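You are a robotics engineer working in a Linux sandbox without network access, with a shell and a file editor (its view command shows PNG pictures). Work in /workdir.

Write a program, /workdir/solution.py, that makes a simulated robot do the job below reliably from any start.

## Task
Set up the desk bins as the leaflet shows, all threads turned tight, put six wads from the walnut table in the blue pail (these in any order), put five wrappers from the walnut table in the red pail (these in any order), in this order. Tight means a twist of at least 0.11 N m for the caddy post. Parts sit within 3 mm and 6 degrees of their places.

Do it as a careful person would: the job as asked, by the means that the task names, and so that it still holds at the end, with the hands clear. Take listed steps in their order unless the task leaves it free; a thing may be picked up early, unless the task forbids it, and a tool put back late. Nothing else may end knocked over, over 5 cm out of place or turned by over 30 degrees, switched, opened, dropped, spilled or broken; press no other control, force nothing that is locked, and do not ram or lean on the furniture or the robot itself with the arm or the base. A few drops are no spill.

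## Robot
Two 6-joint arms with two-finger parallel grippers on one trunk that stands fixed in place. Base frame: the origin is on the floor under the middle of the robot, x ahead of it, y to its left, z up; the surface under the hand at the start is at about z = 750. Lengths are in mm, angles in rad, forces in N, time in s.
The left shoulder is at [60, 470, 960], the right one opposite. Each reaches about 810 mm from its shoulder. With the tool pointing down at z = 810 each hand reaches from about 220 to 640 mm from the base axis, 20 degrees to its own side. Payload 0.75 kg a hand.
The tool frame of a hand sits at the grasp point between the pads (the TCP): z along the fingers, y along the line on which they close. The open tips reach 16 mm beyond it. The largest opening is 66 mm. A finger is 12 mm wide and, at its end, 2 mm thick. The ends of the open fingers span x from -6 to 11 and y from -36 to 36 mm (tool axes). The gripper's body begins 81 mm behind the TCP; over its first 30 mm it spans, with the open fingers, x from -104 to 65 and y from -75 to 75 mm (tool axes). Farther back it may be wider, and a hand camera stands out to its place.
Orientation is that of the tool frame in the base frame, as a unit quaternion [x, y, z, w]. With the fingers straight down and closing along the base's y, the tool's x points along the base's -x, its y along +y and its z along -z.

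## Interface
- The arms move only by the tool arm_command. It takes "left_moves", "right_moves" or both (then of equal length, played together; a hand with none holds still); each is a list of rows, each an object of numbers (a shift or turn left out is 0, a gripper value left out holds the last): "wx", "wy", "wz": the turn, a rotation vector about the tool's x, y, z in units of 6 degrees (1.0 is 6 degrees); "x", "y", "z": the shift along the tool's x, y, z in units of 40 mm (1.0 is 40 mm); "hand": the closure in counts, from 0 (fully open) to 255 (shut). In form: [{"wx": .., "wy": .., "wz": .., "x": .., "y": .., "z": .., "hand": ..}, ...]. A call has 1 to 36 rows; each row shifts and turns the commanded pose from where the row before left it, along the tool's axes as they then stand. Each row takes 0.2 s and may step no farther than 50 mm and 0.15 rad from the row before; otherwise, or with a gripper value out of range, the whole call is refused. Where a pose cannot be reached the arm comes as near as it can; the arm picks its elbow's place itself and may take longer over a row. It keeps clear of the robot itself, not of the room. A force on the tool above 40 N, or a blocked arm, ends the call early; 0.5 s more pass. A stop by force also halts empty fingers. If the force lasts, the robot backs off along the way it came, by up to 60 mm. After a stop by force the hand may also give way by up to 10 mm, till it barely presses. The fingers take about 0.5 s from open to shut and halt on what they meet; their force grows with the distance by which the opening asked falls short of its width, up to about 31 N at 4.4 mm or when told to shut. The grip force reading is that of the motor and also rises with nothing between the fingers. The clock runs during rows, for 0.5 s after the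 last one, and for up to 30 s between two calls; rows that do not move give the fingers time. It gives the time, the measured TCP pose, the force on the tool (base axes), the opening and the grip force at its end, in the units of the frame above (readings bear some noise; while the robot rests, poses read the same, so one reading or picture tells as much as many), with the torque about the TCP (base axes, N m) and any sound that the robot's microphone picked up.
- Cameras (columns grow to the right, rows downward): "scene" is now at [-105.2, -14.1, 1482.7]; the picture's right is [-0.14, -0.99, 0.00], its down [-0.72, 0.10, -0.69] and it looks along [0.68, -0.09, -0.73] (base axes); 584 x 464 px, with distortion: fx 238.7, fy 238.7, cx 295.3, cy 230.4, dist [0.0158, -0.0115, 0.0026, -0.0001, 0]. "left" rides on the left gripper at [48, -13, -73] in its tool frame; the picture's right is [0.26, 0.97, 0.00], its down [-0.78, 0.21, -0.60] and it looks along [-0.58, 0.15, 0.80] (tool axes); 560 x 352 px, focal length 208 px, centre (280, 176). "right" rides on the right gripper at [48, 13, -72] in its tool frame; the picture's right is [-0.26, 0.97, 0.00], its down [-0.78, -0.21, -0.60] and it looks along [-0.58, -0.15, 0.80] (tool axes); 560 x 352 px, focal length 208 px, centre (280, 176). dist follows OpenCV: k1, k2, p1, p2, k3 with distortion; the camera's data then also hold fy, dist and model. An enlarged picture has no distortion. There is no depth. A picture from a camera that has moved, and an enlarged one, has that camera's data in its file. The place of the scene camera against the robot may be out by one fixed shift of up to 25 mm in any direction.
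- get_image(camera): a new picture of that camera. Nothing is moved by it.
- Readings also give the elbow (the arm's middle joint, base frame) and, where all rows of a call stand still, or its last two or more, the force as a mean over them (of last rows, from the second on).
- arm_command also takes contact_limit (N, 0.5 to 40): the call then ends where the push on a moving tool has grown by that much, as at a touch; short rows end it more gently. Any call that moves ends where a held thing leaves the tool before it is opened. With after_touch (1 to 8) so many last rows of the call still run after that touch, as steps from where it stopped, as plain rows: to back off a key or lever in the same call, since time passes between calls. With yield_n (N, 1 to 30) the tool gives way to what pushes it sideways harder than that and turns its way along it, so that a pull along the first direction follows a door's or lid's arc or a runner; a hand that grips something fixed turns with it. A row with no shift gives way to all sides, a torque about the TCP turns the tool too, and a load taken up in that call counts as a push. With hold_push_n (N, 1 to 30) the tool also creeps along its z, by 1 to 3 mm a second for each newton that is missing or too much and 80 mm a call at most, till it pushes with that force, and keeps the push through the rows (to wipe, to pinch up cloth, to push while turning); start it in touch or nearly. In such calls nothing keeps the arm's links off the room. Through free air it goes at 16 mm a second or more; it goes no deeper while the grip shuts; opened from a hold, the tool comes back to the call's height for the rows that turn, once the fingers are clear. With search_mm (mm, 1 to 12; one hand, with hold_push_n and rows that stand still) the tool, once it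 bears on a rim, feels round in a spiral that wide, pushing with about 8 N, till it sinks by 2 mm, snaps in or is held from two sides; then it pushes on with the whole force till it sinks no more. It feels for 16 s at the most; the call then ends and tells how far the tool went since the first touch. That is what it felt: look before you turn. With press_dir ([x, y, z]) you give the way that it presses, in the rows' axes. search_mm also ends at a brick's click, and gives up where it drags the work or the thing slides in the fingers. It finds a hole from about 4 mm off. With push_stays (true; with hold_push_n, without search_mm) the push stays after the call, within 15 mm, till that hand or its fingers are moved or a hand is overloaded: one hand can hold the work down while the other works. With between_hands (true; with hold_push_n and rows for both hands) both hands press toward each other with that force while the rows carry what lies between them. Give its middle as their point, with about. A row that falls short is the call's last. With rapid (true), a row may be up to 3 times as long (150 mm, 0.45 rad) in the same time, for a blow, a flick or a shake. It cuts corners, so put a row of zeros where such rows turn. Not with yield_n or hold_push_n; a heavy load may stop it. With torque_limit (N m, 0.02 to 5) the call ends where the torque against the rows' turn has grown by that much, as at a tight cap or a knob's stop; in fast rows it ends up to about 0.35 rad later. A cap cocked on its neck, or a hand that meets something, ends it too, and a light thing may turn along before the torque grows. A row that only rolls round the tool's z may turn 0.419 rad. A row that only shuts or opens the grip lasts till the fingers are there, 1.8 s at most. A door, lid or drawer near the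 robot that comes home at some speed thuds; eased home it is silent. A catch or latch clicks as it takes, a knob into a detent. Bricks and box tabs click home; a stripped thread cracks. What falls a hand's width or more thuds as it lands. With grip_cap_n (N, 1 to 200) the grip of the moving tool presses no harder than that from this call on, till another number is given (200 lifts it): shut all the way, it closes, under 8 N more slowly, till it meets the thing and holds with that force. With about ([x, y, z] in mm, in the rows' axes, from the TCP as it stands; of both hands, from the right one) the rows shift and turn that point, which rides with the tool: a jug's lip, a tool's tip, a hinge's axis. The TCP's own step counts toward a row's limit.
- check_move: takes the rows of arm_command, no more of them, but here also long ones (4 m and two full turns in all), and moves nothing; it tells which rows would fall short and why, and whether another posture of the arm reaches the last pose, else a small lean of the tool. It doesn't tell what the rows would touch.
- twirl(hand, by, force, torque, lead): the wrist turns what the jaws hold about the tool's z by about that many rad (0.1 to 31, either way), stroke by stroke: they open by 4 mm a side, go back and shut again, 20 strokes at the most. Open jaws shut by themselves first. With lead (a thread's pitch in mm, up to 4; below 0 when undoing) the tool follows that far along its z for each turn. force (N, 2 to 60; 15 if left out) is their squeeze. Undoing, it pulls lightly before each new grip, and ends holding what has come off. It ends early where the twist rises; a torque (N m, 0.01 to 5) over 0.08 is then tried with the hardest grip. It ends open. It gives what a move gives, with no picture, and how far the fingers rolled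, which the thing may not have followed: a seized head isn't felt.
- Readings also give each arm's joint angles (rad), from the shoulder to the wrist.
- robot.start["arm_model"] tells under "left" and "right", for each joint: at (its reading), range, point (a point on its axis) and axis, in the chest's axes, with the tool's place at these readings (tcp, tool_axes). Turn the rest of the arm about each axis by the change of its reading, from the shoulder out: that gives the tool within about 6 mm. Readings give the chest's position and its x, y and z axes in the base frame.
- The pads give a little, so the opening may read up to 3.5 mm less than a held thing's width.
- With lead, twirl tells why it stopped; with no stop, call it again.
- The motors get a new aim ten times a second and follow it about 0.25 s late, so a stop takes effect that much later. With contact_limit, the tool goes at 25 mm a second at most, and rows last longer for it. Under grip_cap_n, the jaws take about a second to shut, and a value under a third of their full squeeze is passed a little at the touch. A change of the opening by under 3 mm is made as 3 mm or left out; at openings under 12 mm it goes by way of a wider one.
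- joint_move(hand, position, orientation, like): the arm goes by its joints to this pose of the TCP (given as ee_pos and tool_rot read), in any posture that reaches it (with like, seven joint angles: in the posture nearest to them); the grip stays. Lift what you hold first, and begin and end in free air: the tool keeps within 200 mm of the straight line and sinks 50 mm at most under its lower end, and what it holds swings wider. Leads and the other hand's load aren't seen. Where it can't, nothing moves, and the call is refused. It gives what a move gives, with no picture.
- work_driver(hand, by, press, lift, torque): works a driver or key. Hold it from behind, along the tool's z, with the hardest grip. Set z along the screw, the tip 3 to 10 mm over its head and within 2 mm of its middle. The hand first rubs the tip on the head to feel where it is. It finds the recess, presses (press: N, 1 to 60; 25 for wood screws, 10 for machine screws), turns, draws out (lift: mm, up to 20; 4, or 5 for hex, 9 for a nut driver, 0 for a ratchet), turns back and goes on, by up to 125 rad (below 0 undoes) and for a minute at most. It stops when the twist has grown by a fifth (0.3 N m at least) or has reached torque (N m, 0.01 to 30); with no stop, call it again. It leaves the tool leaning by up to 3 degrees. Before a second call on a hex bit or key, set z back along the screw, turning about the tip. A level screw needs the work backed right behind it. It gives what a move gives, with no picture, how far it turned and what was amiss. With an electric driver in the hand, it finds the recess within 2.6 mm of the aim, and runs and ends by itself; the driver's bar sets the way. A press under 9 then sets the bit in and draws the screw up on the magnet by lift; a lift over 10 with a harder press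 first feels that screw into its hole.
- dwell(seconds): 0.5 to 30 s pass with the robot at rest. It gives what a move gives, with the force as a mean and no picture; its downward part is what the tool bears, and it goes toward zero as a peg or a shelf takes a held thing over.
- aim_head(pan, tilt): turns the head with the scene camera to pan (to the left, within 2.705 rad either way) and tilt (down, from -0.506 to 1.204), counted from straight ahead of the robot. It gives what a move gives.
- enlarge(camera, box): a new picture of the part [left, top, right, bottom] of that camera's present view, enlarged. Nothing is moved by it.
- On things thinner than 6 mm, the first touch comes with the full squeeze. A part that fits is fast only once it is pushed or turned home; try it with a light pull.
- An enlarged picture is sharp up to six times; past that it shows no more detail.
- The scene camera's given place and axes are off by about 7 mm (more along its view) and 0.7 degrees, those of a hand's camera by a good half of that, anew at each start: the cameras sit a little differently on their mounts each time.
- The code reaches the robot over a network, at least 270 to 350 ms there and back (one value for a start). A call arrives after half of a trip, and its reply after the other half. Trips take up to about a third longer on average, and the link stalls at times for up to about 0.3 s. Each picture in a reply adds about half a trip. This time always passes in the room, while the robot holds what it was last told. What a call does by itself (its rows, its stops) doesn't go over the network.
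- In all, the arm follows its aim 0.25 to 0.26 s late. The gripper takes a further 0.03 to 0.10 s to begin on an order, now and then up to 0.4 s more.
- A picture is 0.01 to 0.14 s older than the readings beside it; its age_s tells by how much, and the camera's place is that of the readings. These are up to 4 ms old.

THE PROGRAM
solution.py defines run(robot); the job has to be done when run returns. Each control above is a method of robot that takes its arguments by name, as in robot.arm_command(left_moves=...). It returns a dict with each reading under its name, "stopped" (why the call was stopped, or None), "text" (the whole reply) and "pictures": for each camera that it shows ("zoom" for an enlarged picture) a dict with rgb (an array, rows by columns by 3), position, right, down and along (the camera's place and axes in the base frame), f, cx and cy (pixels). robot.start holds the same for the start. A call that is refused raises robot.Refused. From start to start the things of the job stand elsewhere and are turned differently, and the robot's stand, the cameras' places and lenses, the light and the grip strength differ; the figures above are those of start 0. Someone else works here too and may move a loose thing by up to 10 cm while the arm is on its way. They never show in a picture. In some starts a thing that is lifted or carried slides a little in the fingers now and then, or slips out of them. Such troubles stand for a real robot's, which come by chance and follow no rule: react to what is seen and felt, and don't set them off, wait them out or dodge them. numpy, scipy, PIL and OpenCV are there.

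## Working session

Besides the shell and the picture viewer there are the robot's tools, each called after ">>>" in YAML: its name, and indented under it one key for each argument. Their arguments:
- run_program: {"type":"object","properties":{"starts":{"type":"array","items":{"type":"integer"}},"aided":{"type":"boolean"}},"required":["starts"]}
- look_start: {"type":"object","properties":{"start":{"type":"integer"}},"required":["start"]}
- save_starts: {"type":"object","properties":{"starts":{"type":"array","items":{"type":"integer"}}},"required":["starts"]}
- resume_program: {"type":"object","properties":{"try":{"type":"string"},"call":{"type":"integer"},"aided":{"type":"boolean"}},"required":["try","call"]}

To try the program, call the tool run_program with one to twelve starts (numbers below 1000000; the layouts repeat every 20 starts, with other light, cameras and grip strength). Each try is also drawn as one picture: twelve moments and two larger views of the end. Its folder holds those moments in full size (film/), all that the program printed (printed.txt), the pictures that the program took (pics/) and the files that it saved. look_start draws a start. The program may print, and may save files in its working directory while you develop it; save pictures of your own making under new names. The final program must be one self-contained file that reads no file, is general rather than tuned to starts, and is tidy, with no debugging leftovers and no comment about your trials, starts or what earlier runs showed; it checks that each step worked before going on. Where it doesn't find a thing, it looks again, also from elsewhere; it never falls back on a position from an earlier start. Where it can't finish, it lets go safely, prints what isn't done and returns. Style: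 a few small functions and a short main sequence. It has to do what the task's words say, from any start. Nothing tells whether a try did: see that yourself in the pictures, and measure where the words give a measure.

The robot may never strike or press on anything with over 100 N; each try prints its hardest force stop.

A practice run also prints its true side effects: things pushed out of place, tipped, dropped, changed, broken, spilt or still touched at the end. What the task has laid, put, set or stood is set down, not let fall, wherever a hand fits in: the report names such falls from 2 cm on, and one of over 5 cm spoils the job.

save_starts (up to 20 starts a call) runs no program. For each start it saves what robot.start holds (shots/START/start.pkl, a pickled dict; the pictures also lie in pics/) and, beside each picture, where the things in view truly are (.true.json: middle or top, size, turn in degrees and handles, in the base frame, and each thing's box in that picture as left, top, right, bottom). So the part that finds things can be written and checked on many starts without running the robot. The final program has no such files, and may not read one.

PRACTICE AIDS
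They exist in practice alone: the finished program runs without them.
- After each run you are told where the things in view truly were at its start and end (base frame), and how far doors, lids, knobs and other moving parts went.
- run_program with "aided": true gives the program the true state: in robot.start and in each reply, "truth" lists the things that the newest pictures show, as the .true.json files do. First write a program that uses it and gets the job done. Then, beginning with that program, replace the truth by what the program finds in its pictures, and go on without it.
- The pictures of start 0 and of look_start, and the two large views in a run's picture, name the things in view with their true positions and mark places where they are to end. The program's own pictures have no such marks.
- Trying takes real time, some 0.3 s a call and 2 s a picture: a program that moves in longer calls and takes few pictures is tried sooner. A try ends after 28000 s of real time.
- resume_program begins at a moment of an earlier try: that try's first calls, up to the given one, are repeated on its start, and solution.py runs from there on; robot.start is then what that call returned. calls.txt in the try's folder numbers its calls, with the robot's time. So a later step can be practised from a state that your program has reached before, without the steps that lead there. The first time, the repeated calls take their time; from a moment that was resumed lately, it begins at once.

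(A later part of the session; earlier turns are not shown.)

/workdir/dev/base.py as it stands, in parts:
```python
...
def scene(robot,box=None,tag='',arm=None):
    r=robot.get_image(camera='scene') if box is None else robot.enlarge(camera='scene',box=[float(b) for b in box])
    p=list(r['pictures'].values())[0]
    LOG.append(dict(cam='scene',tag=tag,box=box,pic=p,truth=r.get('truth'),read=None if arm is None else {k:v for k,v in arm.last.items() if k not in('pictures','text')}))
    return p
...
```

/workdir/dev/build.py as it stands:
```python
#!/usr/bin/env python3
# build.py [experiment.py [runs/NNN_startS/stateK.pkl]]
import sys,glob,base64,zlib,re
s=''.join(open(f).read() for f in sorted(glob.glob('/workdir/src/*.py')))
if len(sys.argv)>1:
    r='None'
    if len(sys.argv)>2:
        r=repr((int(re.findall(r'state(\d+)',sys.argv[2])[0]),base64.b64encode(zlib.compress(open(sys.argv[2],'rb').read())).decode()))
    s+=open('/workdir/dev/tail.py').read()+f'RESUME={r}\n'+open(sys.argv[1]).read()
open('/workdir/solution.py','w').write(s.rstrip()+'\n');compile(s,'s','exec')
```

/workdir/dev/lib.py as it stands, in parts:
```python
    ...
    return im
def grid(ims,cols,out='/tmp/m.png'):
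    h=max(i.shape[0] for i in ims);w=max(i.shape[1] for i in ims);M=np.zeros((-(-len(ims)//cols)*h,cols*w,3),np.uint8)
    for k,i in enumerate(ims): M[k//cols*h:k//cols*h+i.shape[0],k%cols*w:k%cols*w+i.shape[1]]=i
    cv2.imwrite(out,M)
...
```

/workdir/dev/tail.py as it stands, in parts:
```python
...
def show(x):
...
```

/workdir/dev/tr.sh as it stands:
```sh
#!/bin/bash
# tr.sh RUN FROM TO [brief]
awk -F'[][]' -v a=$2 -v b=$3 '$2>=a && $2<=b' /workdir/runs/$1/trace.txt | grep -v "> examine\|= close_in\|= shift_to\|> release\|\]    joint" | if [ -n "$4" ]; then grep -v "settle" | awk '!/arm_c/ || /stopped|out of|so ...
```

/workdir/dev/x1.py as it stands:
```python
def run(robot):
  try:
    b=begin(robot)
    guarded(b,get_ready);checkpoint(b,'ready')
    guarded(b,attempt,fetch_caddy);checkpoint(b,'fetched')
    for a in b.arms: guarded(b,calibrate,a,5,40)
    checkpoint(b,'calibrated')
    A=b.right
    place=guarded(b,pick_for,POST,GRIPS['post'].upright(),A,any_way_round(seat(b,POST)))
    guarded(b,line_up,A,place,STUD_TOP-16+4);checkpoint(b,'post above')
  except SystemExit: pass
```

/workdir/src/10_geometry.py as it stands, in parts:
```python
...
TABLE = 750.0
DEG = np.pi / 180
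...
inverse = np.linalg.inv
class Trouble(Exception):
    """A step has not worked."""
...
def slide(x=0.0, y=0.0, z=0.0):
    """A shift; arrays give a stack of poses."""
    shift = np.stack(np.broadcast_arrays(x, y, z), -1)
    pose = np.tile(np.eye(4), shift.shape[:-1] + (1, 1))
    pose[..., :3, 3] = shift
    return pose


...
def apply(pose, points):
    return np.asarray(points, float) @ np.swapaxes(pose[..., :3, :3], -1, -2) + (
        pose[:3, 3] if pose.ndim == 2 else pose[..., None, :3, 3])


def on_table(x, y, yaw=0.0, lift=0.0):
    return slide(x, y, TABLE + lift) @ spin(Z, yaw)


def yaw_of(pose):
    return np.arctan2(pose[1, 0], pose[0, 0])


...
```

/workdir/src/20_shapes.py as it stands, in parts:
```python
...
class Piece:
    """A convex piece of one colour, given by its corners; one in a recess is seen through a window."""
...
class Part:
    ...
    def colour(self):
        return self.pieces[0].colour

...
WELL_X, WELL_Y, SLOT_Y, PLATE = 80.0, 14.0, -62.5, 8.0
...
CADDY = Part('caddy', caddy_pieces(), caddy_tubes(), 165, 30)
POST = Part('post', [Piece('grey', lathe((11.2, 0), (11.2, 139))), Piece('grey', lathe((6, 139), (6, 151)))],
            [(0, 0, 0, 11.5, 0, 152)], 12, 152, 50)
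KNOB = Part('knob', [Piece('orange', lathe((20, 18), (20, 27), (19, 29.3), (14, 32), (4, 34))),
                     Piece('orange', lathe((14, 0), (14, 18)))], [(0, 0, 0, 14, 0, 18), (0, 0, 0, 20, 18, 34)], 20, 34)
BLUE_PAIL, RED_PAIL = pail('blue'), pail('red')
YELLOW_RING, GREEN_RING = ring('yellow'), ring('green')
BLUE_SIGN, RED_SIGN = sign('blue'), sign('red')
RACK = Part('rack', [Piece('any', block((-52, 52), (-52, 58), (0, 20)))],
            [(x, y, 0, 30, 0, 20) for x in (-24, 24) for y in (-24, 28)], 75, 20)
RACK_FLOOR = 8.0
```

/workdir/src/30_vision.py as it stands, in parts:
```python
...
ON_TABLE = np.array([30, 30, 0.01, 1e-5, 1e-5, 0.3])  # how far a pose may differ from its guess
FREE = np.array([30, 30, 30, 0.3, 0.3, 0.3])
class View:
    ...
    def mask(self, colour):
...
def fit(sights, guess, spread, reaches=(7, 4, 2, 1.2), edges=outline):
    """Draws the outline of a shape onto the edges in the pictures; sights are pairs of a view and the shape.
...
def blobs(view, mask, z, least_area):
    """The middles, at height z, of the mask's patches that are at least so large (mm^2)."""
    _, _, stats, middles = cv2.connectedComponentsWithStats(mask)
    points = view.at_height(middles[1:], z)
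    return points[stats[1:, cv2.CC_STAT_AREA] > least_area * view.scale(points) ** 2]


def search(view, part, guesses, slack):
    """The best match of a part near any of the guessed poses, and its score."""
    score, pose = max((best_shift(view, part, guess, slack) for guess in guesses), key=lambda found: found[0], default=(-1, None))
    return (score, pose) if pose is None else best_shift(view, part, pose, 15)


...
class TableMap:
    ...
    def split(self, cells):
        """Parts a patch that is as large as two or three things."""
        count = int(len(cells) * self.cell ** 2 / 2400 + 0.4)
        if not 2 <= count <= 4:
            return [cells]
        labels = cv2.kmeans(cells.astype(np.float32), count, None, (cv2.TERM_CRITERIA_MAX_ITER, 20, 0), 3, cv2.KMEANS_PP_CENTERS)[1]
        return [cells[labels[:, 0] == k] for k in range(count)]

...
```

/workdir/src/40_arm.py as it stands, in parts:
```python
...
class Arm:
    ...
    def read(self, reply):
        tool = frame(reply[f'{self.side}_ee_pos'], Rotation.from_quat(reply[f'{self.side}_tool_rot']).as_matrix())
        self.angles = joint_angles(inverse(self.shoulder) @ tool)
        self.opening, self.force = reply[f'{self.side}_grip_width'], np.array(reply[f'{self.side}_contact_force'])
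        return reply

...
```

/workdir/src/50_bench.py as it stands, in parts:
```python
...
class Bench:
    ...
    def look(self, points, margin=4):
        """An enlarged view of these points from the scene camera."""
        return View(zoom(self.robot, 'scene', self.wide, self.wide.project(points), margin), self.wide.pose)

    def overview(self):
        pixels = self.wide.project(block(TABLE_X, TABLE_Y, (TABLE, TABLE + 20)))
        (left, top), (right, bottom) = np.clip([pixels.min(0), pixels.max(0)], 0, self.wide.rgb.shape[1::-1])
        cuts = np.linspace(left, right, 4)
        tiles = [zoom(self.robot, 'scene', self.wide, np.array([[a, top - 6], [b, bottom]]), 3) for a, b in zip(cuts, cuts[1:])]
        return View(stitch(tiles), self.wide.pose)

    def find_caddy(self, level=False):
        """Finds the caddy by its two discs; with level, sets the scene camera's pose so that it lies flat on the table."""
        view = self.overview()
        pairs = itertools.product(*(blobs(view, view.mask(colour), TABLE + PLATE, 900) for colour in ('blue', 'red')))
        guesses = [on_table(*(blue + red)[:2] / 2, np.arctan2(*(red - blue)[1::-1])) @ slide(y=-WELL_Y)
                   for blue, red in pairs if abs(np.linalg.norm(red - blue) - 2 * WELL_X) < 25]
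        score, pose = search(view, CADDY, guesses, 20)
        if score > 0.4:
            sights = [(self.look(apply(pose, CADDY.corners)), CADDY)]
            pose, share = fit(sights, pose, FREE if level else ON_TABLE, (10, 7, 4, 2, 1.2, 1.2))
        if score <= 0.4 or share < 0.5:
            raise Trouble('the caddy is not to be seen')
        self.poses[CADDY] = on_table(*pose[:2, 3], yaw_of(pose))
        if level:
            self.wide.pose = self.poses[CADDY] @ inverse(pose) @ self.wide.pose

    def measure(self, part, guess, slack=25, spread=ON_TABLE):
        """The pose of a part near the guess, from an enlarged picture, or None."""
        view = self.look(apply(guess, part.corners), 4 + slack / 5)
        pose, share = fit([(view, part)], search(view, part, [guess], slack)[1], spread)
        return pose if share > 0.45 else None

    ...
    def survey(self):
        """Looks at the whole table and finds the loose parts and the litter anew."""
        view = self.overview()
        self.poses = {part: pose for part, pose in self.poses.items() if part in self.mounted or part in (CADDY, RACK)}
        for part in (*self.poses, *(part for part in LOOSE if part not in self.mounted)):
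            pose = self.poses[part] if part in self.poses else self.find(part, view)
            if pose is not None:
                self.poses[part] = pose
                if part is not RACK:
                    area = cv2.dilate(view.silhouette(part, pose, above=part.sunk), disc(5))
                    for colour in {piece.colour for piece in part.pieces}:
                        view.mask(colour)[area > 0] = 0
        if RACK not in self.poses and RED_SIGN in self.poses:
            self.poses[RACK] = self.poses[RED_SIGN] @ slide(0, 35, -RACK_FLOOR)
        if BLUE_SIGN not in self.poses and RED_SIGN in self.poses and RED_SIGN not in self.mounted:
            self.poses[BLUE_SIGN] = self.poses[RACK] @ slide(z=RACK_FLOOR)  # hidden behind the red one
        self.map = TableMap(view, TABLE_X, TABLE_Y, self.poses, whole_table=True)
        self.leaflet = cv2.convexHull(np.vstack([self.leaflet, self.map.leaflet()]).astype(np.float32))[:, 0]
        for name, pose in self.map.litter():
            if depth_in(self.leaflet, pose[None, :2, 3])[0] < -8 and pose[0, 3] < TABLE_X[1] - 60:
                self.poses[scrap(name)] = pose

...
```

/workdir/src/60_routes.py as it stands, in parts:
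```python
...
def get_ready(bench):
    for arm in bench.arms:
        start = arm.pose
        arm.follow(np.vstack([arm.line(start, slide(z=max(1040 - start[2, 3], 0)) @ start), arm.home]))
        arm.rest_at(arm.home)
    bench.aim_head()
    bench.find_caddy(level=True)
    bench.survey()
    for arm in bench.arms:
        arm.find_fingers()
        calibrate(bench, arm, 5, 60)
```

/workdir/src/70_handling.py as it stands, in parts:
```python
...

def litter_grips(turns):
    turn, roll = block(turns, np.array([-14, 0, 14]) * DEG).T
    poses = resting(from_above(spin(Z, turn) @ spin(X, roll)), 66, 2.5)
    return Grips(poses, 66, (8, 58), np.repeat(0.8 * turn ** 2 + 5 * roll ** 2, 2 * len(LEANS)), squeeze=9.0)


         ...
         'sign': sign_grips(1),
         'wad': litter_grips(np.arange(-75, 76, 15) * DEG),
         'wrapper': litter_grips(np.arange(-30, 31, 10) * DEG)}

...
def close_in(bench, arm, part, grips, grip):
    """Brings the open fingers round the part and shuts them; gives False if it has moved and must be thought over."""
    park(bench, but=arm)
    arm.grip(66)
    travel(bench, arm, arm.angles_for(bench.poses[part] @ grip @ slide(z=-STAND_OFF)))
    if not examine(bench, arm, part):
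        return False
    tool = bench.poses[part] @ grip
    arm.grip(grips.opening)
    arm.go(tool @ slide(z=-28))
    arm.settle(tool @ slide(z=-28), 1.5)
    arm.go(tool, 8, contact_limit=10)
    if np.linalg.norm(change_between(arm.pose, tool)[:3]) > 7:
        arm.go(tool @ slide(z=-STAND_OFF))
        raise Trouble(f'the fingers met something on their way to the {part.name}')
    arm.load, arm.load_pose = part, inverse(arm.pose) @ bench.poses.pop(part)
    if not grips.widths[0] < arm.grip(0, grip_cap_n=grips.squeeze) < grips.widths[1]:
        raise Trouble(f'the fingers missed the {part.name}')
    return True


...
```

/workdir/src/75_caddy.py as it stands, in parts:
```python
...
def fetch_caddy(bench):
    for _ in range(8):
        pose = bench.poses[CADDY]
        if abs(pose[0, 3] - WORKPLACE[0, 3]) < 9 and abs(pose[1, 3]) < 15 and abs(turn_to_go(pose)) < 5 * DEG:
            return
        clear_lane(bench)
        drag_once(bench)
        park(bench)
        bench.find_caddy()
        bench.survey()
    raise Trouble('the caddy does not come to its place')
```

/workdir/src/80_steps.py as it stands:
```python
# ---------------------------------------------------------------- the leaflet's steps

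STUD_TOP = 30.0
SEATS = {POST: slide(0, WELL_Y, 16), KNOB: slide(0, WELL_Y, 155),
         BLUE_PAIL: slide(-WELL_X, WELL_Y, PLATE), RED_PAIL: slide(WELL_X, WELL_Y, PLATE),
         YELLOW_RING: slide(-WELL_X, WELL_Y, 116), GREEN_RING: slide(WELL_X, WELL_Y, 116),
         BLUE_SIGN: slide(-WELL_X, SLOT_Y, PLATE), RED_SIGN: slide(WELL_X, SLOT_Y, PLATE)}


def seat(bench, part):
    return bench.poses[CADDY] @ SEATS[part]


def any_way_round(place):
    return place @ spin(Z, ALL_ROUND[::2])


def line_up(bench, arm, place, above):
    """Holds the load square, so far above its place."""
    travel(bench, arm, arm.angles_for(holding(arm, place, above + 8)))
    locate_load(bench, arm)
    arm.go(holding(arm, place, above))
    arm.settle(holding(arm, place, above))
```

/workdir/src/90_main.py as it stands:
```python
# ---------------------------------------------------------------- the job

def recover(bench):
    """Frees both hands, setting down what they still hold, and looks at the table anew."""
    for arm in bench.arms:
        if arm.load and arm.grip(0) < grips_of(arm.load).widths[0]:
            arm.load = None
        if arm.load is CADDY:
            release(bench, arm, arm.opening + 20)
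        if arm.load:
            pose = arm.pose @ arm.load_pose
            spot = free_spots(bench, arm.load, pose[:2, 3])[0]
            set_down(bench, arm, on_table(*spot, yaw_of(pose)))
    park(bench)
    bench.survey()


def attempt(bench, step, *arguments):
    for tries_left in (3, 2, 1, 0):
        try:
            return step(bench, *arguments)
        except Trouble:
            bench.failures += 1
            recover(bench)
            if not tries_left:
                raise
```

```bash
cd /workdir && python3 - <<'E'
import re
def sub(f,a,b):
    s=open(f).read();assert s.count(a)==1,(f,a,s.count(a));open(f,'w').write(s.replace(a,b))
# seats move to the shapes
sub('src/80_steps.py','''STUD_TOP = 30.0
SEATS = {POST: slide(0, WELL_Y, 16), KNOB: slide(0, WELL_Y, 155),
         BLUE_PAIL: slide(-WELL_X, WELL_Y, PLATE), RED_PAIL: slide(WELL_X, WELL_Y, PLATE),
         YELLOW_RING: slide(-WELL_X, WELL_Y, 116), GREEN_RING: slide(WELL_X, WELL_Y, 116),
         BLUE_SIGN: slide(-WELL_X, SLOT_Y, PLATE), RED_SIGN: slide(WELL_X, SLOT_Y, PLATE)}


''','STUD_TOP = 30.0\n\n\n')
sub('src/20_shapes.py','''RACK_FLOOR = 8.0
''','''RACK_FLOOR = 8.0
SEATS = {POST: slide(0, WELL_Y, 16), KNOB: slide(0, WELL_Y, 155),
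         BLUE_PAIL: slide(-WELL_X, WELL_Y, PLATE), RED_PAIL: slide(WELL_X, WELL_Y, PLATE),
         YELLOW_RING: slide(-WELL_X, WELL_Y, 116), GREEN_RING: slide(WELL_X, WELL_Y, 116),
         BLUE_SIGN: slide(-WELL_X, SLOT_Y, PLATE), RED_SIGN: slide(WELL_X, SLOT_Y, PLATE)}


def assembly(mounted):
    """The caddy and the parts on it as one shape; a pail hides the disc of its colour."""
    pieces = [piece for piece in CADDY.pieces if piece.window is None or all(part.colour != piece.colour for part in mounted)]
    pieces += [Piece(piece.colour, apply(SEATS[part], piece.corners)) for part in SEATS if part in mounted
               for piece in part.pieces if not piece.hole]
    return replace(CADDY, pieces=pieces)
''')
s=open('src/50_bench.py').read()
a=s.index('    def find_caddy(');b=s.index('    def measure(')
s=s[:a]+'''    def place_caddy(self, pose):
        self.poses[CADDY] = on_table(*pose[:2, 3], yaw_of(pose))
        self.poses.update({part: self.poses[CADDY] @ SEATS[part] for part in self.mounted})

    def find_caddy(self, view, spread=ON_TABLE):
        """The caddy's pose: near where it was, or else where its blue and its red side show."""
        shape = assembly(self.mounted)
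        sides = (blobs(view, view.mask(part.colour), TABLE + (75 if part in self.mounted else PLATE), 900) for part in (BLUE_PAIL, RED_PAIL))
        guesses = [on_table(*(blue + red)[:2] / 2, np.arctan2(*(red - blue)[1::-1])) @ slide(y=-WELL_Y)
                   for blue, red in itertools.product(*sides) if abs(np.linalg.norm((red - blue)[:2]) - 2 * WELL_X) < 25]
        for guess in [self.poses[CADDY]] * (CADDY in self.poses) + [None, None] if False else self.caddy_guesses(view, shape, guesses):
            pose, share = fit([(self.look(apply(guess, shape.corners)), shape)], guess, spread, (10, 7, 4, 2, 1.2, 1.2))
            if share > 0.6:
                return pose
        raise Trouble('the caddy is not to be seen')

'''+s[b:]
open('src/50_bench.py','w').write(s)
E
sed -n 1,30p runs/015_start4/trace.txt | cut -c1-200 | grep -i "fit caddy"; grep -h "fit caddy" runs/01[45]*/trace.txt | awk '{print $NF}' | sort -n | tr '\n' ' '
```

```text
[10]   fit caddy <[572.  -51.2 754.7] y78.9 t0.5> d [-4.3  0.3  4.7 -0.   0.5 -0.1] share 0.94
[21]   fit caddy <[573.9 -43.3 735.2] y82.3 t3.7> d [ 22.6   2.4 -14.8  -2.    3.2  -2.7] share 0.88
[23]   fit caddy <[577.  -50.2 754.9] y79.2 t0.7> d [-2.   4.6  4.9 -0.4 -0.6  0.3] share 0.94
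[25]   fit caddy <[572.1 -50.8 749.6] y79.0 t0.3> d [ 0.5 -1.3 -0.4  0.3  0.1  0.1] share 0.91
[27]   fit caddy <[573.1 -51.6 749.9] y78.9 t0.3> d [ 1.1 -0.4 -0.1 -0.3  0.1 -0. ] share 0.92
[29]   fit caddy <[572.7 -51.7 750.4] y78.7 t0.1> d [ 0.7 -0.5  0.4 -0.1  0.  -0.2] share 0.96
[39]   fit caddy <[574.4 -67.2 747.6] y79.3 t0.9> d [-0.2  1.2 -2.4 -0.8  0.5  0.4] share 0.97
[41]   fit caddy <[572.1 -48.2 751.7] y78.9 t0.4> d [-2.8  0.5  1.7 -0.3 -0.3 -0.1] share 0.90
0.04 0.05 0.05 0.05 0.21 0.34 0.35 0.38 0.85 0.86 0.87 0.88 0.88 0.88 0.89 0.89 0.90 0.91 0.92 0.92 0.92 0.92 0.93 0.93 0.94 0.94 0.94 0.94 0.94 0.94 0.94 0.94 0.95 0.95 0.95 0.95 0.95 0.95 0.96 0.96 0.96 0.97 0.97 0.97 0.98 0.98 0.98 0.98 0.99 0.99 0.99 0.99 0.99 1.00 
```

```bash
cd /workdir && python3 - <<'E'
def sub(f,a,b):
    s=open(f).read();assert s.count(a)==1,(f,a,s.count(a));open(f,'w').write(s.replace(a,b))
s=open('src/50_bench.py').read()
a=s.index("        for guess in [self.poses[CADDY]] *");b=s.index("        raise Trouble('the caddy is not to be seen')")
s=s[:a]+'''        for guess in (self.poses.get(CADDY), search(view, shape, guesses, 20)[1]):
            if guess is not None:
                pose, share = fit([(self.look(apply(guess, shape.corners)), shape)], guess, spread, (10, 7, 4, 2, 1.2, 1.2))
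                if share > 0.6:
                    return pose
'''+s[b:]
open('src/50_bench.py','w').write(s)
sub('src/50_bench.py','''        self.poses = {part: pose for part, pose in self.poses.items() if part in self.mounted or part in (CADDY, RACK)}
''','''        self.poses = {part: pose for part, pose in self.poses.items() if part in (CADDY, RACK)}
        self.place_caddy(self.find_caddy(view))
''')
sub('src/50_bench.py','''        if RACK not in self.poses and RED_SIGN in self.poses:
            self.poses[RACK] = self.poses[RED_SIGN] @ slide(0, 35, -RACK_FLOOR)
''','''        for part, offset in ((BLUE_SIGN, 0), (RED_SIGN, 35)):
            if part in self.poses and part not in self.mounted:
                self.poses[RACK] = self.poses[part] @ slide(0, offset, -RACK_FLOOR)
''')
sub('src/60_routes.py','''    bench.find_caddy(level=True)
''','''    seen = bench.find_caddy(bench.overview(), FREE)
    bench.place_caddy(seen)
    bench.wide.pose = bench.poses[CADDY] @ inverse(seen) @ bench.wide.pose
''')
sub('src/75_caddy.py','''        bench.find_caddy()
''','')
sub('src/70_handling.py','def litter_grips(turns):','def litter_grips(turns, squeeze):')
sub('src/70_handling.py','squeeze=9.0)','squeeze)')
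sub('src/70_handling.py','(-75, 76, 15) * DEG)','(-75, 76, 15) * DEG, 10)')
sub('src/70_handling.py','(-30, 31, 10) * DEG)','(-30, 31, 10) * DEG, 200)')
sub('src/90_main.py','(3, 2, 1, 0)','range(7, -1, -1)')
E
python3 - <<'E'
import json,glob
for k in range(20):
    T={}
    for f in glob.glob(f'/workdir/shots/{k}/pics/*.true.json')+glob.glob(f'/workdir/shots/{k}/*.true.json'):
        d=json.load(open(f));d=d if isinstance(d,list) else d.get('things',d)
        for t in d: T.setdefault(t['name'],t)
    f=lambda n:(f"{T[n].get('centre',T[n].get('middle'))[0]:.0f},{T[n].get('centre',T[n].get('middle'))[1]:.0f}/{T[n].get('yaw',T[n].get('turn')):.0f}" if n in T else '-')
    print(k,*[n.split()[0][:1]+n.split()[-1][:4]+' '+f(n) for n in('bin caddy','red sign','blue sign','blue pail','red pail')])
E
ls shots/0 shots/0/pics
```

```text
0 bcadd 580,-99/-88 rsign 484,-523/-112 bsign 516,-536/-112 bpail 664,139/90 rpail 629,-343/171
1 bcadd 630,-91/-87 rsign 470,-573/-84 bsign 504,-569/-84 bpail 647,147/8 rpail 660,-368/101
2 bcadd 536,-160/-90 rsign 416,-565/-86 bsign 451,-562/-86 bpail 643,77/6 rpail 632,-403/-87
3 bcadd 616,103/-85 rsign 450,-315/-90 bsign 485,-315/-90 bpail 640,370/-84 rpail 687,-163/-101
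4 bcadd 576,-62/78 rsign 434,-429/-90 bsign 469,-429/-90 bpail 616,179/-95 rpail 603,-310/-94
5 bcadd 514,153/-85 rsign 345,-285/-112 bsign 377,-298/-112 bpail 628,412/-114 rpail 602,-98/-178
6 bcadd 537,-57/-89 rsign 391,-496/-109 bsign 424,-507/-109 bpail 599,182/-94 rpail 665,-346/-93
7 bcadd 610,-118/-90 rsign 384,-525/-65 bsign 416,-510/-65 bpail 613,124/-83 rpail 559,-351/179
8 bcadd 543,66/-92 rsign 473,-353/-100 bsign 508,-359/-100 bpail 627,370/-75 rpail 672,-171/-88
9 bcadd 536,-60/-90 rsign 398,-465/-95 bsign 433,-468/-95 bpail 635,189/-104 rpail 517,-298/-180
10 bcadd 569,-34/-84 rsign 316,-399/-75 bsign 350,-390/-75 bpail 620,235/38 rpail 603,-286/-87
11 bcadd 597,-102/-102 rsign 457,-551/-91 bsign 492,-552/-91 bpail 662,147/-92 rpail 748,-345/3
12 bcadd 548,138/-86 rsign 409,-244/-83 bsign 444,-240/-83 bpail 610,420/-93 rpail 618,-115/-78
13 bcadd 532,-54/-92 rsign 374,-453/-107 bsign 408,-463/-107 bpail 544,191/-90 rpail 613,-331/-99
14 bcadd 573,38/-92 rsign 403,-370/-84 bsign 438,-366/-84 bpail 645,327/91 rpail 560,-214/-4
15 bcadd 541,157/-91 rsign 399,-288/-95 bsign 433,-292/-95 bpail 634,401/177 rpail 647,-118/-102
16 bcadd 578,-4/-92 rsign 304,-350/-93 bsign 339,-352/-93 bpail 613,228/-84 rpail 612,-289/-5
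17 bcadd 499,137/-75 rsign 442,-302/-101 bsign 477,-309/-101 bpail 595,380/-86 rpail 595,-105/-90
18 bcadd 560,-64/-92 rsign 411,-487/-77 bsign 445,-480/-77 bpail 631,234/83 rpail 595,-305/-90
19 bcadd 549,-165/-93 rsign 411,-536/-100 bsign 445,-542/-100 bpail 634,78/-163 rpail 667,-406/-78
shots/0:
pics
start.pkl

shots/0/pics:
000_left.json
000_left.png
000_left.true.json
000_right.json
000_right.png
000_right.true.json
000_scene.json
000_scene.png
000_scene.true.json
```

```bash
cd /workdir && python3 dev/build.py dev/x1.py && python3 -c "
exec(open('solution.py').read());print('ok')" && timeout 500 python3 dev/t6.py 2>&1 | tail -5; cat dev/t6.py
```

```text
ok
                   ~~~~~~~~^^
  File "<string>", line 782, in survey
  File "<string>", line 754, in find_caddy
  File "<string>", line 733, in look
AttributeError: 'NoneType' object has no attribute 'project'
exec(open('/workdir/dev/lib.py').read())
cams=pickle.load(open('dev/cams009.pkl','rb'));ims=[]
for s in range(20,32):
    D=pickle.load(open(f'runs/009_start{s}/log.pkl','rb'));L=D['log']
    TT=L[0]['truth'];T={NAMES[t['name']]:truepose(t) for t in (TT+D['start']['truth'])[::-1] if t['name'] in NAMES and 'centre' in t}
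    b=Bench(type('R',(),dict(start=D['start'])));v=View(stitch([e['pic'] for e in L if e['tag']=='tile']),cams[s]);b.overview=lambda:v;b.poses[CADDY]=T[CADDY]
    t0=time.time();b.survey();dt=time.time()-t0
    o=[f"{p.name[:1]}{p.name.split()[-1][:2]}:"+('--' if p not in b.poses else f"{distance(b.poses[p],T[p]):.0f}"+(f"/{wrap(yaw_of(b.poses[p])-yaw_of(T[p]))/DEG:.0f}" if 'sign' in p.name else '')) for p in LOOSE]
    W=[min(distance(b.poses[w],slide(*t['centre'])) for w in b.litter('wad')) for t in TT if t['name']=='wad' and 'centre' in t]
    print(s,f'{dt:.1f}s',*o,len(b.litter('wad')),len(b.litter('wrapper')),np.round(W))
    m=b.map;im=sample(v.rgb,v.project(m.points))[:,:,::-1].clip(0,255).astype(np.uint8).copy();im[m.open==0]//=3
    px=lambda p:(int((p[1]-TABLE_Y[0])/1.5),int((p[0]-TABLE_X[0])/1.5))
    for sp in m.bare_spots(45): cv2.circle(im,px(sp),2,(0,255,0),-1)
    for w in b.litter('wad','wrapper'):
        P=b.poses[w];cv2.line(im,px(apply(P,[-30,0,0])),px(apply(P,[30,0,0])),(255,0,0) if w.name=='wad' else (0,0,255),3)
    if b.leaflet is not None: cv2.polylines(im,[np.array([px(p) for p in b.leaflet])],True,(255,0,255),3)
    ims.append(cv2.resize(im[::-1,::-1],None,fx=.62,fy=.62,interpolation=cv2.INTER_AREA))
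grid(ims,3)
```

```bash
cd /workdir && sed -i 's/b.poses\[CADDY\]=T\[CADDY\]/b.poses[CADDY]=T[CADDY];b.find_caddy=lambda v:T[CADDY]/' dev/t6.py && timeout 500 python3 dev/t6.py 2>&1 | tail -3
```

```text
29 0.8s bpa:1 rpa:1 yri:0 gri:0 kkn:1 rsi:0/0 bsi:0/0 ppo:1 6 5 [3. 3. 2. 3. 2. 1.]
30 0.9s bpa:1 rpa:1 yri:0 gri:1 kkn:0 rsi:1/0 bsi:1/0 ppo:1 6 5 [1. 2. 3. 1. 3. 5.]
31 0.9s bpa:1 rpa:0 yri:1 gri:0 kkn:0 rsi:1/-0 bsi:1/0 ppo:1 6 5 [2. 3. 3. 3. 3. 2.]
```

>>> run_program:
  starts: [0,4]

```text
start 0: the program ran to its end; ended at 375 s after 209 calls; force stops 4, the hardest at 40 N; side effects: none; picture: runs/016_start0/film.png
truly, at the start (base frame, mm): bin caddy middle [580.0, -99.0, 765.0], turned -88.0 degrees; blue pail middle [664.0, 139.0, 810.0], turned 90.0 degrees; blue sign middle [516.0, -536.0, 779.0], turned -112.0 degrees; red pail middle [629.0, -343.0, 810.0], turned 171.0 degrees; red sign middle [484.0, -523.0, 779.0], turned -112.0 degrees; caddy post middle [549.0, -549.0, 834.0], turned 68.0 degrees; carrying knob middle [599.0, 267.0, 767.0], turned -85.0 degrees; yellow pail ring middle [749.0, 300.0, 758.0], turned -24.0 degrees; green pail ring middle [684.0, -509.0, 758.0], turned 98.0 degrees; wad middle [388.0, -365.0, 763.0], turned -69.0 degrees; wad middle [368.0, 16.0, 763.0], turned -30.0 degrees; wad middle [478.0, -347.0, 763.0], turned -31.0 degrees; wad middle [297.0, -339.0, 762.0], turned -31.0 degrees; wad middle [430.0, 150.0, 761.0], turned -76.0 degrees; wad middle [348.0, 145.0, 762.0], turned 12.0 degrees; wrapper middle [702.0, -218.0, 760.0], turned 90.0 degrees
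truly, at the end (base frame, mm): bin caddy middle [580.0, -99.0, 765.0], turned -88.0 degrees; blue pail middle [664.0, 139.0, 810.0], turned 90.0 degrees; blue sign middle [516.0, -536.0, 779.0], turned -112.0 degrees; red pail middle [629.0, -343.0, 810.0], turned 171.0 degrees; red sign middle [484.0, -523.0, 779.0], turned -112.0 degrees; caddy post middle [549.0, -549.0, 834.0], turned 68.0 degrees; carrying knob middle [599.0, 267.0, 767.0], turned -85.0 degrees; yellow pail ring middle [749.0, 300.0, 758.0], turned -24.0 degrees; green pail ring middle [684.0, -509.0, 758.0], turned 98.0 degrees; wad middle [331.0, 337.0, 762.0], turned 12.0 degrees; wad middle [356.0, 271.0, 763.0], turned 59.0 degrees; wad middle [396.0, 357.0, 761.0], turned 60.0 degrees; wad middle [297.0, -339.0, 762.0], turned -31.0 degrees; wad middle [388.0, -365.0, 763.0], turned -69.0 degrees; wrapper middle [335.0, -273.0, 759.0], turned 122.0 degrees; wrapper middle [524.0, 122.0, 760.0], turned -136.0 degrees
[209] FAILED attempt Trouble('the fingers missed the wrapper')

start 4: the program ran to its end; ended at 393 s after 207 calls; force stops 2, the hardest at 40 N; side effects: none; picture: runs/016_start4/film.png
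truly, at the start (base frame, mm): bin caddy middle [576.0, -62.0, 765.0], turned 78.0 degrees; blue pail middle [616.0, 179.0, 810.0], turned -95.0 degrees; blue sign middle [469.0, -429.0, 779.0], turned -90.0 degrees; red pail middle [603.0, -310.0, 810.0], turned -94.0 degrees; red sign middle [434.0, -429.0, 779.0], turned -90.0 degrees; caddy post middle [504.0, -429.0, 834.0], turned 90.0 degrees; carrying knob middle [520.0, 459.0, 767.0], turned 32.0 degrees; yellow pail ring middle [763.0, 373.0, 758.0], turned -18.0 degrees; green pail ring middle [718.0, -512.0, 758.0], turned 29.0 degrees; wad middle [495.0, 191.0, 762.0], turned -63.0 degrees; wad middle [411.0, -18.0, 761.0], turned 5.0 degrees; wad middle [346.0, -344.0, 762.0], turned -51.0 degrees; wad middle [265.0, -23.0, 763.0], turned -37.0 degrees; wad middle [388.0, 165.0, 763.0], turned -158.0 degrees; wad middle [466.0, -323.0, 763.0], turned 141.0 degrees; wrapper middle [393.0, -113.0, 760.0], turned 159.0 degrees
truly, at the end (base frame, mm): bin caddy middle [576.0, -62.0, 765.0], turned 78.0 degrees; blue pail middle [616.0, 179.0, 810.0], turned -95.0 degrees; blue sign middle [469.0, -429.0, 779.0], turned -90.0 degrees; red pail middle [603.0, -310.0, 810.0], turned -94.0 degrees; red sign middle [434.0, -429.0, 779.0], turned -90.0 degrees; caddy post middle [504.0, -429.0, 834.0], turned 90.0 degrees; carrying knob middle [520.0, 459.0, 767.0], turned 32.0 degrees; yellow pail ring middle [763.0, 373.0, 758.0], turned -18.0 degrees; green pail ring middle [718.0, -512.0, 758.0], turned 29.0 degrees; wad middle [341.0, 323.0, 763.0], turned 17.0 degrees; wad middle [358.0, 388.0, 763.0], turned -114.0 degrees; wad middle [346.0, -344.0, 762.0], turned -51.0 degrees; wad middle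 [421.0, -16.0, 761.0], turned -3.0 degrees; wad middle [466.0, -323.0, 763.0], turned 141.0 degrees; wrapper middle [362.0, -261.0, 759.0], turned -152.0 degrees; wrapper middle [329.0, -505.0, 760.0], turned -96.0 degrees
[207] FAILED attempt Trouble('the wad is no longer where it was')
```

```bash
cd /workdir && W=190 dev/tr.sh 016_start0 88 135 | head -70
```

```text
[88] arm_c l n=13 p=[427.7 165.6 835.2] F=[-3.9 3.3 1.3] w=66.0 t=163.5
[89] = examine left wad -> True 0.0s
[90] arm_c l n=3 p=[433.1 159.3 795.2] F=[-4.6 2.9 1.1] w=66.0 t=165.5
[91] arm_c l n=11 p=[432. 158.9 795.1] F=[ 2.2 -1.8 -0.8] w=66.0 t=168.5
[92] arm_c l n=11 p=[432.2 157.6 796.7] F=[ 3.2 -0.8 -1.5] w=66.0 t=171.6
[92] settle [ 1.2 2.2 -2.5 0.2 -0.1 -0.1] -> [ 0.3 0.5 -1. -0. 0.1 0.4] 2
[93] arm_c l n=5 {'contact_limit': 10} p=[432.4 152.5 771.1] F=[-4.3 3.1 0.8] w=66.0 t=173.7
[94] arm_c l n=1 {'grip_cap_n': 10} p=[432.7 150.4 770.9] F=[0.2 0.4 1.3] w=29.7 t=177.0
[95] arm_c l n=5 p=[432.3 151.1 799.1] F=[-0.9 0.4 -3.5] w=28.3 t=178.8
[95] > set_down left <[394. 353. 750.] y-146.4 t0.0>
[96] arm_c l n=20 p=[397.4 361.1 793.6] F=[ 0.8 -0.6 1.4] w=28.3 t=183.6
[97] arm_c l n=4 {'contact_limit': 8} p=[398.2 360.6 771.3] F=[-0.2 -0.4 4. ] w=28.5 t=185.4
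[98] arm_c l n=1 p=[398.3 360.6 771.2] F=[-2.3 1. 2. ] w=28.5 t=186.4
[99] arm_c l n=1 p=[398.4 360.4 771.3] F=[-1.9 -0.7 0.1] w=66.0 t=187.7
[100] arm_c l n=4 p=[394. 353.1 815.8] F=[-0.5 0.6 -3.2] w=66.0 t=189.3
[100] > shift_to wrapper a(48, 2) .
[100] > close_in right wrapper . <[ 0. 0. 19.6] y0.0 t10.0>
[101] arm_c l n=9 p=[ 280.1 518.4 1076. ] F=[ 0.3 0.3 -2.1] w=66.0 t=192.3
[103] arm_c r n=1 p=[ 278.7 -519.7 1076.5] F=[-1.7 0.2 -1.9] w=66.0 t=194.8
[104] arm_c r n=13 p=[ 429.5 -167.7 839.3] F=[-3.8 -4. 1.9] w=66.0 t=198.3
[105] = examine right wrapper -> True 0.0s
[106] arm_c r n=4 p=[ 443.1 -171.9 798.6] F=[-4.2 -4.1 2.2] w=66.0 t=200.6
[106] settle [ 0.3 -0.9 0.3 0.1 -0. -0. ] -> [ 0.3 -0.9 0.3 0.1 -0. -0. ] 0
[107] arm_c r n=5 {'contact_limit': 10} p=[ 443.5 -175.2 770.5] F=[1.2 1.6 1.2] w=66.0 t=202.8
[108] arm_c r n=1 {'grip_cap_n': 200} p=[ 443.1 -175.6 769.6] F=[0.1 0.8 4.6] w=36.8 t=204.5
[109] arm_c r n=5 p=[ 444.1 -171.8 783.5] F=[-3.3 -2.5 5.1] w=0.0 t=206.1 heard: thud stops so far: 1, the hardest at 40 N stopped in row 4 (right hand): the force on the tool passed its lim
[109] ! shift_to the wrapper did not come up: stopped in row 4 (right hand): the force on the tool passed its limit at 40 N (the readings are from after the stop)
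[109] ! clear_lane the wrapper did not come up: stopped in row 4 (right hand): the force on the tool passed its limit at 40 N (the readings are from after the stop)
[109] ! fetch_caddy the wrapper did not come up: stopped in row 4 (right hand): the force on the tool passed its limit at 40 N (the readings are from after the stop)
[110] arm_c r n=1 p=[ 444.2 -171.8 783.5] F=[-3.8 -0.9 5.9] w=0.0 t=207.1 stops so far: 1, the hardest at 40 N
[111] arm_c r n=14 p=[ 285.9 -519.9 1078.4] F=[ 3.3 -0.1 2. ] w=0.0 t=210.8 stops so far: 1, the hardest at 40 N
[116] fit caddy <[ 579. -105.1 750. ] y-88.3 t0.0> d [-0.3 0.1 0. -0. -0. -0. ] share 0.95
[116] > fetch_caddy
[116] > clear_lane
[116] > shift_to wrapper a(48, 2) .
[116] > close_in right wrapper . <[ 0. 0. 20.3] y-170.0 t20.0>
[117] arm_c r n=1 p=[ 281.2 -520.4 1076.5] F=[ 1.5 -0.4 0.7] w=65.5 t=216.5 stops so far: 1, the hardest at 40 N
[118] arm_c r n=16 p=[ 448.3 -201.8 834.6] F=[-5.1 -1.7 0.9] w=65.5 t=220.6 stops so far: 1, the hardest at 40 N
[119] = examine right wrapper -> True 0.0s
[120] arm_c r n=4 p=[ 450.4 -200.6 794.9] F=[0.1 0.1 2.5] w=65.5 t=222.8 stops so far: 1, the hardest at 40 N
[120] settle [ 0.8 -1.1 0.1 -0.1 -0.2 0.1] -> [ 0.8 -1.1 0.1 -0.1 -0.2 0.1] 0
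[121] arm_c r n=5 {'contact_limit': 10} p=[ 446.3 -189.8 767.9] F=[-3.6 -2.4 1.8] w=65.5 t=224.9 stops so far: 1, the hardest at 40 N
[122] arm_c r n=1 {'grip_cap_n': 200} p=[ 447.1 -188.7 768. ] F=[-2.1 -1.6 1.5] w=37.0 t=226.7 stops so far: 1, the hardest at 40 N
[123] arm_c r n=5 p=[ 447.7 -188.5 795.9] F=[ 0.7 0.7 -2.7] w=37.0 t=228.5 stops so far: 1, the hardest at 40 N
[123] > set_down right <[ 331. -277. 750.] y-69.3 t0.0>
[124] arm_c r n=25 p=[ 337.1 -267.8 792.2] F=[1.1 0.9 2.2] w=37.0 t=234.4 stops so far: 1, the hardest at 40 N
[125] arm_c r n=4 {'contact_limit': 8} p=[ 336.5 -268.2 771. ] F=[-0.5 0.5 1.9] w=37.0 t=236.6 stops so far: 1, the hardest at 40 N stopped in row 4 (right hand): the force on the tool chang
[126] arm_c r n=1 p=[ 336.4 -268.2 771. ] F=[2.7 2.5 2.1] w=37.0 t=237.6 stops so far: 1, the hardest at 40 N
[127] arm_c r n=1 p=[ 335.7 -268.8 770.8] F=[ 1.2 1.9 -0.1] w=66.0 t=238.9 stops so far: 1, the hardest at 40 N
[128] arm_c r n=4 p=[ 325.5 -259.3 812.7] F=[ 0.4 0.2 -2.6] w=66.0 t=240.5 stops so far: 1, the hardest at 40 N
[128] > shift_to wrapper a(41, 2) .
[128] > shift_to wrapper a(118, 2) .
[128] > close_in left wrapper . <[ 0. 0. 18.9] y0.0 t10.0>
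[129] arm_c r n=11 p=[ 281. -523.2 1079.3] F=[ 0.2 -0.4 -2.1] w=66.0 t=244.9 stops so far: 1, the hardest at 40 N
[131] arm_c l n=14 p=[518.1 169.2 839.6] F=[-6.2 3.9 1.3] w=66.0 t=249.7 stops so far: 1, the hardest at 40 N
[132] = examine left wrapper -> True 0.0s
[133] arm_c l n=4 p=[521.5 161.6 799.6] F=[-7. 4.4 0.5] w=66.0 t=251.8 stops so far: 1, the hardest at 40 N
[133] settle [-0.3 0.1 2.2 -0. -0.6 -0.1] -> [-0.3 0.1 2.2 -0. -0.6 -0.1] 0
[134] arm_c l n=5 {'contact_limit': 10} p=[516.7 156.9 771.3] F=[-4.2 2.8 1.4] w=66.0 t=254.0 stops so far: 1, the hardest at 40 N
[135] arm_c l n=1 {'grip_cap_n': 200} p=[520.6 153.6 780.8] F=[ 1.5 -0.4 4.9] w=0.0 t=255.2 stops so far: 2, the hardest at 40 N stopped in row 1 (left hand): the force on the tool passed it
[135] ! close_in the fingers missed the wrapper
[135] ! shift_to the fingers missed the wrapper
[135] ! clear_lane the fingers missed the wrapper
[135] ! fetch_caddy the fingers missed the wrapper
```

```bash
cd /workdir && W=170 dev/tr.sh 016_start4 50 207 b | grep -v "fit caddy\|set_down\|! shift\|! clear\|! fetch\|> fetch\|> clear\|> shift" | head -70
```

```text
[51] checkpoint ready 51
[51] > close_in left wad . <[ 0. 0. 18.5] y180.0 t0.0>
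[53] = examine left wad -> True 0.0s
[59] arm_c l n=4 {'contact_limit': 8} p=[336.8 326.2 767. ] F=[-1.3 -0.7 1.2] w=27.0 t=113.2 stopped in row 4 (left hand): the force on the tool changed by as much as was
[62] > close_in right wrapper . <[ 0. 0. 18.5] y0.0 t0.0>
[66] = examine right wrapper -> True 0.0s
[74] arm_c r n=4 {'contact_limit': 8} p=[ 353.2 -265.7 768.4] F=[-1.5 -0.3 3.8] w=37.0 t=144.6 stopped in row 4 (right hand): the force on the tool changed by as much as 
[77] > close_in right wrapper . <[ 0. 0. 20.3] y10.0 t20.0>
[79] = examine right wrapper -> True 0.0s
[82] arm_c r n=1 {'grip_cap_n': 200} p=[301.9 126.1 783.6] F=[0.3 2.3 1.6] w=0.0 t=157.2 stops so far: 1, the hardest at 40 N stopped in row 1 (right hand): the force on 
[82] ! close_in the fingers missed the wrapper
[89] > close_in right wrapper . <[ 0. 0. 20.3] y0.0 t20.0>
[92] = examine right wrapper -> True 0.0s
[103] > close_in left wad . <[ 0. 0. 18.5] y-15.0 t0.0>
[107] = examine left wad -> True 0.0s
[114] arm_c l n=3 {'contact_limit': 8} p=[355.7 387.1 767. ] F=[-0.4 -0.3 3.5] w=28.6 t=226.3 stops so far: 1, the hardest at 40 N stopped in row 3 (left hand): the force
[117] > close_in right wrapper . <[ 0. 0. 18.5] y0.0 t0.0>
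[121] = examine right wrapper -> True 0.0s
[124] arm_c r n=1 {'grip_cap_n': 200} p=[ 394.6 -110.5 779.9] F=[-2. -2.9 13.9] w=21.9 t=243.2 heard: thud stops so far: 2, the hardest at 40 N stopped in row 1 (right ha
[132] > close_in left wad . <[ 0. 0. 27.6] y-137.4 t17.1>
[134] = examine left wad -> True 0.1s
[140] arm_c l n=5 p=[413.5 -17.7 812.2] F=[ 2.7 -3.6 0.1] w=0.0 t=275.7 stops so far: 2, the hardest at 40 N stopped in row 5 (left hand): the held thing left the tool
[147] > close_in right wrapper . <[ 0. 0. 26.1] y152.0 t32.8>
[150] = examine right wrapper -> True 0.0s
[153] ! close_in the fingers missed the wrapper
[160] > close_in right wrapper . <[ 0. 0. 26.1] y142.0 t32.8>
[163] = examine right wrapper -> False 0.0s
[163] > close_in right wrapper . <[ 0. 0. 18.7] y0.0 t20.0>
[165] = examine right wrapper -> False 0.0s
[165] > close_in right wrapper . <[ 0. 0. 26.1] y-38.0 t32.8>
[167] = examine right wrapper -> True 0.0s
[170] ! close_in the fingers missed the wrapper
[177] > close_in left wad . <[ 0. 0. 19.6] y-120.0 t10.0>
[180] ! examine the wad is no longer where it was
[180] ! close_in the wad is no longer where it was
[186] > close_in right wrapper . <[ 0. 0. 26.7] y145.0 t24.2>
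[189] = examine right wrapper -> True 0.0s
[192] ! close_in the fingers missed the wrapper
[199] > close_in left wad . <[ 0. 0. 26.5] y-120.0 t14.0>
[201] ! examine the wad is no longer where it was
[201] ! close_in the wad is no longer where it was
[207] ## FAILED attempt Trouble('the wad is no longer where it was')
```

```bash
cd /workdir && ls runs/016_start0/pics | tr '\n' ' ' | cut -c1-1500; echo; grep -n "enlarge" runs/016_start0/calls.txt | sed -n 24,50p | cut -c1-90; python3 - <<'E'
import json,glob
for k in range(20):
    for f in glob.glob(f'/workdir/shots/{k}/pics/*scene.true.json'):
        d=json.load(open(f));d=d if isinstance(d,list) else d.get('things',d)
        if k<6: print(k,[(t['name'][:3],t['size']) for t in d if t['name'] in('wrapper','wad')])
E
```

```text
000_left.json 000_left.png 000_right.json 000_right.png 000_scene.json 000_scene.png 007_scene.json 007_scene.png 008_zoom.json 008_zoom.png 009_zoom.json 009_zoom.png 010_zoom.json 010_zoom.png 011_zoom.json 011_zoom.png 012_zoom.json 012_zoom.png 013_zoom.json 013_zoom.png 014_zoom.json 014_zoom.png 015_zoom.json 015_zoom.png 018_zoom.json 018_zoom.png 020_zoom.json 020_zoom.png 022_zoom.json 022_zoom.png 025_zoom.json 025_zoom.png 027_zoom.json 027_zoom.png 031_zoom.json 031_zoom.png 033_zoom.json 033_zoom.png 036_zoom.json 036_zoom.png 041_zoom.json 041_zoom.png 043_zoom.json 043_zoom.png 046_zoom.json 046_zoom.png 049_zoom.json 049_zoom.png 051_zoom.json 051_zoom.png 054_zoom.json 054_zoom.png 056_zoom.json 056_zoom.png 059_zoom.json 059_zoom.png 065_zoom.json 065_zoom.png 079_zoom.json 079_zoom.png 095_zoom.json 095_zoom.png 105_zoom.json 105_zoom.png 106_zoom.json 106_zoom.png 107_zoom.json 107_zoom.png 108_zoom.json 108_zoom.png 110_zoom.json 110_zoom.png 130_zoom.json 130_zoom.png 139_zoom.json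 139_zoom.png 140_zoom.json 140_zoom.png 141_zoom.json 141_zoom.png 142_zoom.json 142_zoom.png 146_zoom.json 146_zoom.png 161_zoom.json 161_zoom.png 169_zoom.json 169_zoom.png 170_zoom.json 170_zoom.png 171_zoom.json 171_zoom.png 172_zoom.json 172_zoom.png 175_zoom.json 175_zoom.png 183_zoom.json 183_zoom.png 184_zoom.json 184_zoom.png 185_zoom.json 185_zoom.png 186_zoom.json 186_zoom.png 190_zoom.json 190_zoom.png 197_zoom.json 197_zoom.png 198_zoom.json 198_zoom.png 199_zoom.

48:48 81.8 s enlarge
52:52 93.3 s enlarge
63:63 114.5 s enlarge
76:76 142.6 s enlarge
84:84 157.1 s enlarge
85:85 157.6 s enlarge
86:86 158.1 s enlarge
87:87 158.7 s enlarge
89:89 163.9 s enlarge
105:105 198.7 s enlarge
113:113 212.2 s enlarge
114:114 212.7 s enlarge
115:115 213.2 s enlarge
116:116 213.7 s enlarge
119:119 220.9 s enlarge
132:132 250.0 s enlarge
139:139 261.8 s enlarge
140:140 262.3 s enlarge
141:141 262.7 s enlarge
142:142 263.3 s enlarge
145:145 271.6 s enlarge
152:152 283.4 s enlarge
153:153 283.9 s enlarge
154:154 284.5 s enlarge
155:155 285.0 s enlarge
158:158 292.7 s enlarge
165:165 304.6 s enlarge
0 [('wad', [42.0, 33.0, 26.0]), ('wad', [43.0, 34.0, 26.0]), ('wad', [47.0, 34.0, 26.0]), ('wad', [46.0, 36.0, 25.0]), ('wad', [45.0, 33.0, 23.0]), ('wad', [45.0, 36.0, 23.0]), ('wra', [59.0, 40.0, 20.0])]
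1 [('wad', [43.0, 34.0, 26.0]), ('wad', [47.0, 34.0, 26.0]), ('wad', [45.0, 36.0, 23.0]), ('wad', [45.0, 33.0, 23.0]), ('wad', [42.0, 33.0, 26.0]), ('wad', [46.0, 36.0, 25.0]), ('wra', [59.0, 40.0, 20.0])]
2 [('wad', [45.0, 33.0, 23.0]), ('wad', [46.0, 36.0, 25.0]), ('wad', [42.0, 33.0, 26.0]), ('wad', [45.0, 36.0, 23.0]), ('wad', [43.0, 34.0, 26.0]), ('wad', [47.0, 34.0, 26.0]), ('wra', [68.0, 37.0, 19.0])]
3 [('wad', [43.0, 34.0, 26.0]), ('wad', [47.0, 34.0, 26.0]), ('wad', [42.0, 33.0, 26.0]), ('wad', [45.0, 36.0, 23.0]), ('wad', [45.0, 33.0, 23.0]), ('wad', [46.0, 36.0, 25.0]), ('wra', [68.0, 37.0, 19.0])]
4 [('wad', [45.0, 36.0, 23.0]), ('wad', [45.0, 33.0, 23.0]), ('wad', [46.0, 36.0, 25.0]), ('wad', [47.0, 34.0, 26.0]), ('wad', [43.0, 34.0, 26.0]), ('wad', [42.0, 33.0, 26.0]), ('wra', [59.0, 40.0, 20.0])]
5 [('wad', [45.0, 33.0, 23.0]), ('wad', [42.0, 33.0, 26.0]), ('wad', [47.0, 34.0, 26.0]), ('wad', [46.0, 36.0, 25.0]), ('wad', [43.0, 34.0, 26.0]), ('wad', [45.0, 36.0, 23.0]), ('wra', [67.0, 38.0, 20.0])]
```

```bash
cd /workdir && cat > dev/pic.py <<'E'
#!/usr/bin/env python3
# pic.py RUN:CALL ... [cols]  -> /tmp/m.png of the enlarged pictures (or fit overlays with f prefix) of these calls
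import sys,glob,cv2,numpy as np,os
ims=[];cols=3;W=int(os.environ.get('W',480))
for a in sys.argv[1:]:
    if ':' not in a: cols=int(a);continue
    run,cs=a.split(':')
    for c in cs.split(','):
        if c[0]=='f':
            L=[cv2.imread(f) for f in sorted(glob.glob(f'/workdir/runs/{run}/fit{int(c[1:]):04d}_*.jpg'))]
        else:
            calls=[int(l.split()[0]) for l in open(f'/workdir/runs/{run}/calls.txt') if 'enlarge' in l]
            P=sorted(glob.glob(f'/workdir/runs/{run}/pics/*_zoom.png'),key=lambda f:int(os.path.basename(f).split('_')[0]))
            calls=calls[len(calls)-len(P):]
            L=[(255*(cv2.imread(P[calls.index(int(c))])/255.)**.75).astype(np.uint8)]
        for im in L:
            im=cv2.resize(im,(W,int(W*im.shape[0]/im.shape[1])),interpolation=cv2.INTER_AREA);cv2.putText(im,c,(4,16),0,.55,(0,255,0),2);ims.append(im)
h=max(i.shape[0] for i in ims);cols=min(cols,len(ims));M=np.zeros((-(-len(ims)//cols)*h,cols*W,3),np.uint8)
for k,i in enumerate(ims): M[k//cols*h:k//cols*h+i.shape[0],k%cols*W:k%cols*W+W]=i
if os.path.exists('/tmp/m.png'): os.remove('/tmp/m.png')
cv2.imwrite('/tmp/m.png',M)
E
chmod +x dev/pic.py; dev/pic.py 016_start0:105,119,132 016_start4:66,79,121 3
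```

```text
(no output)
```

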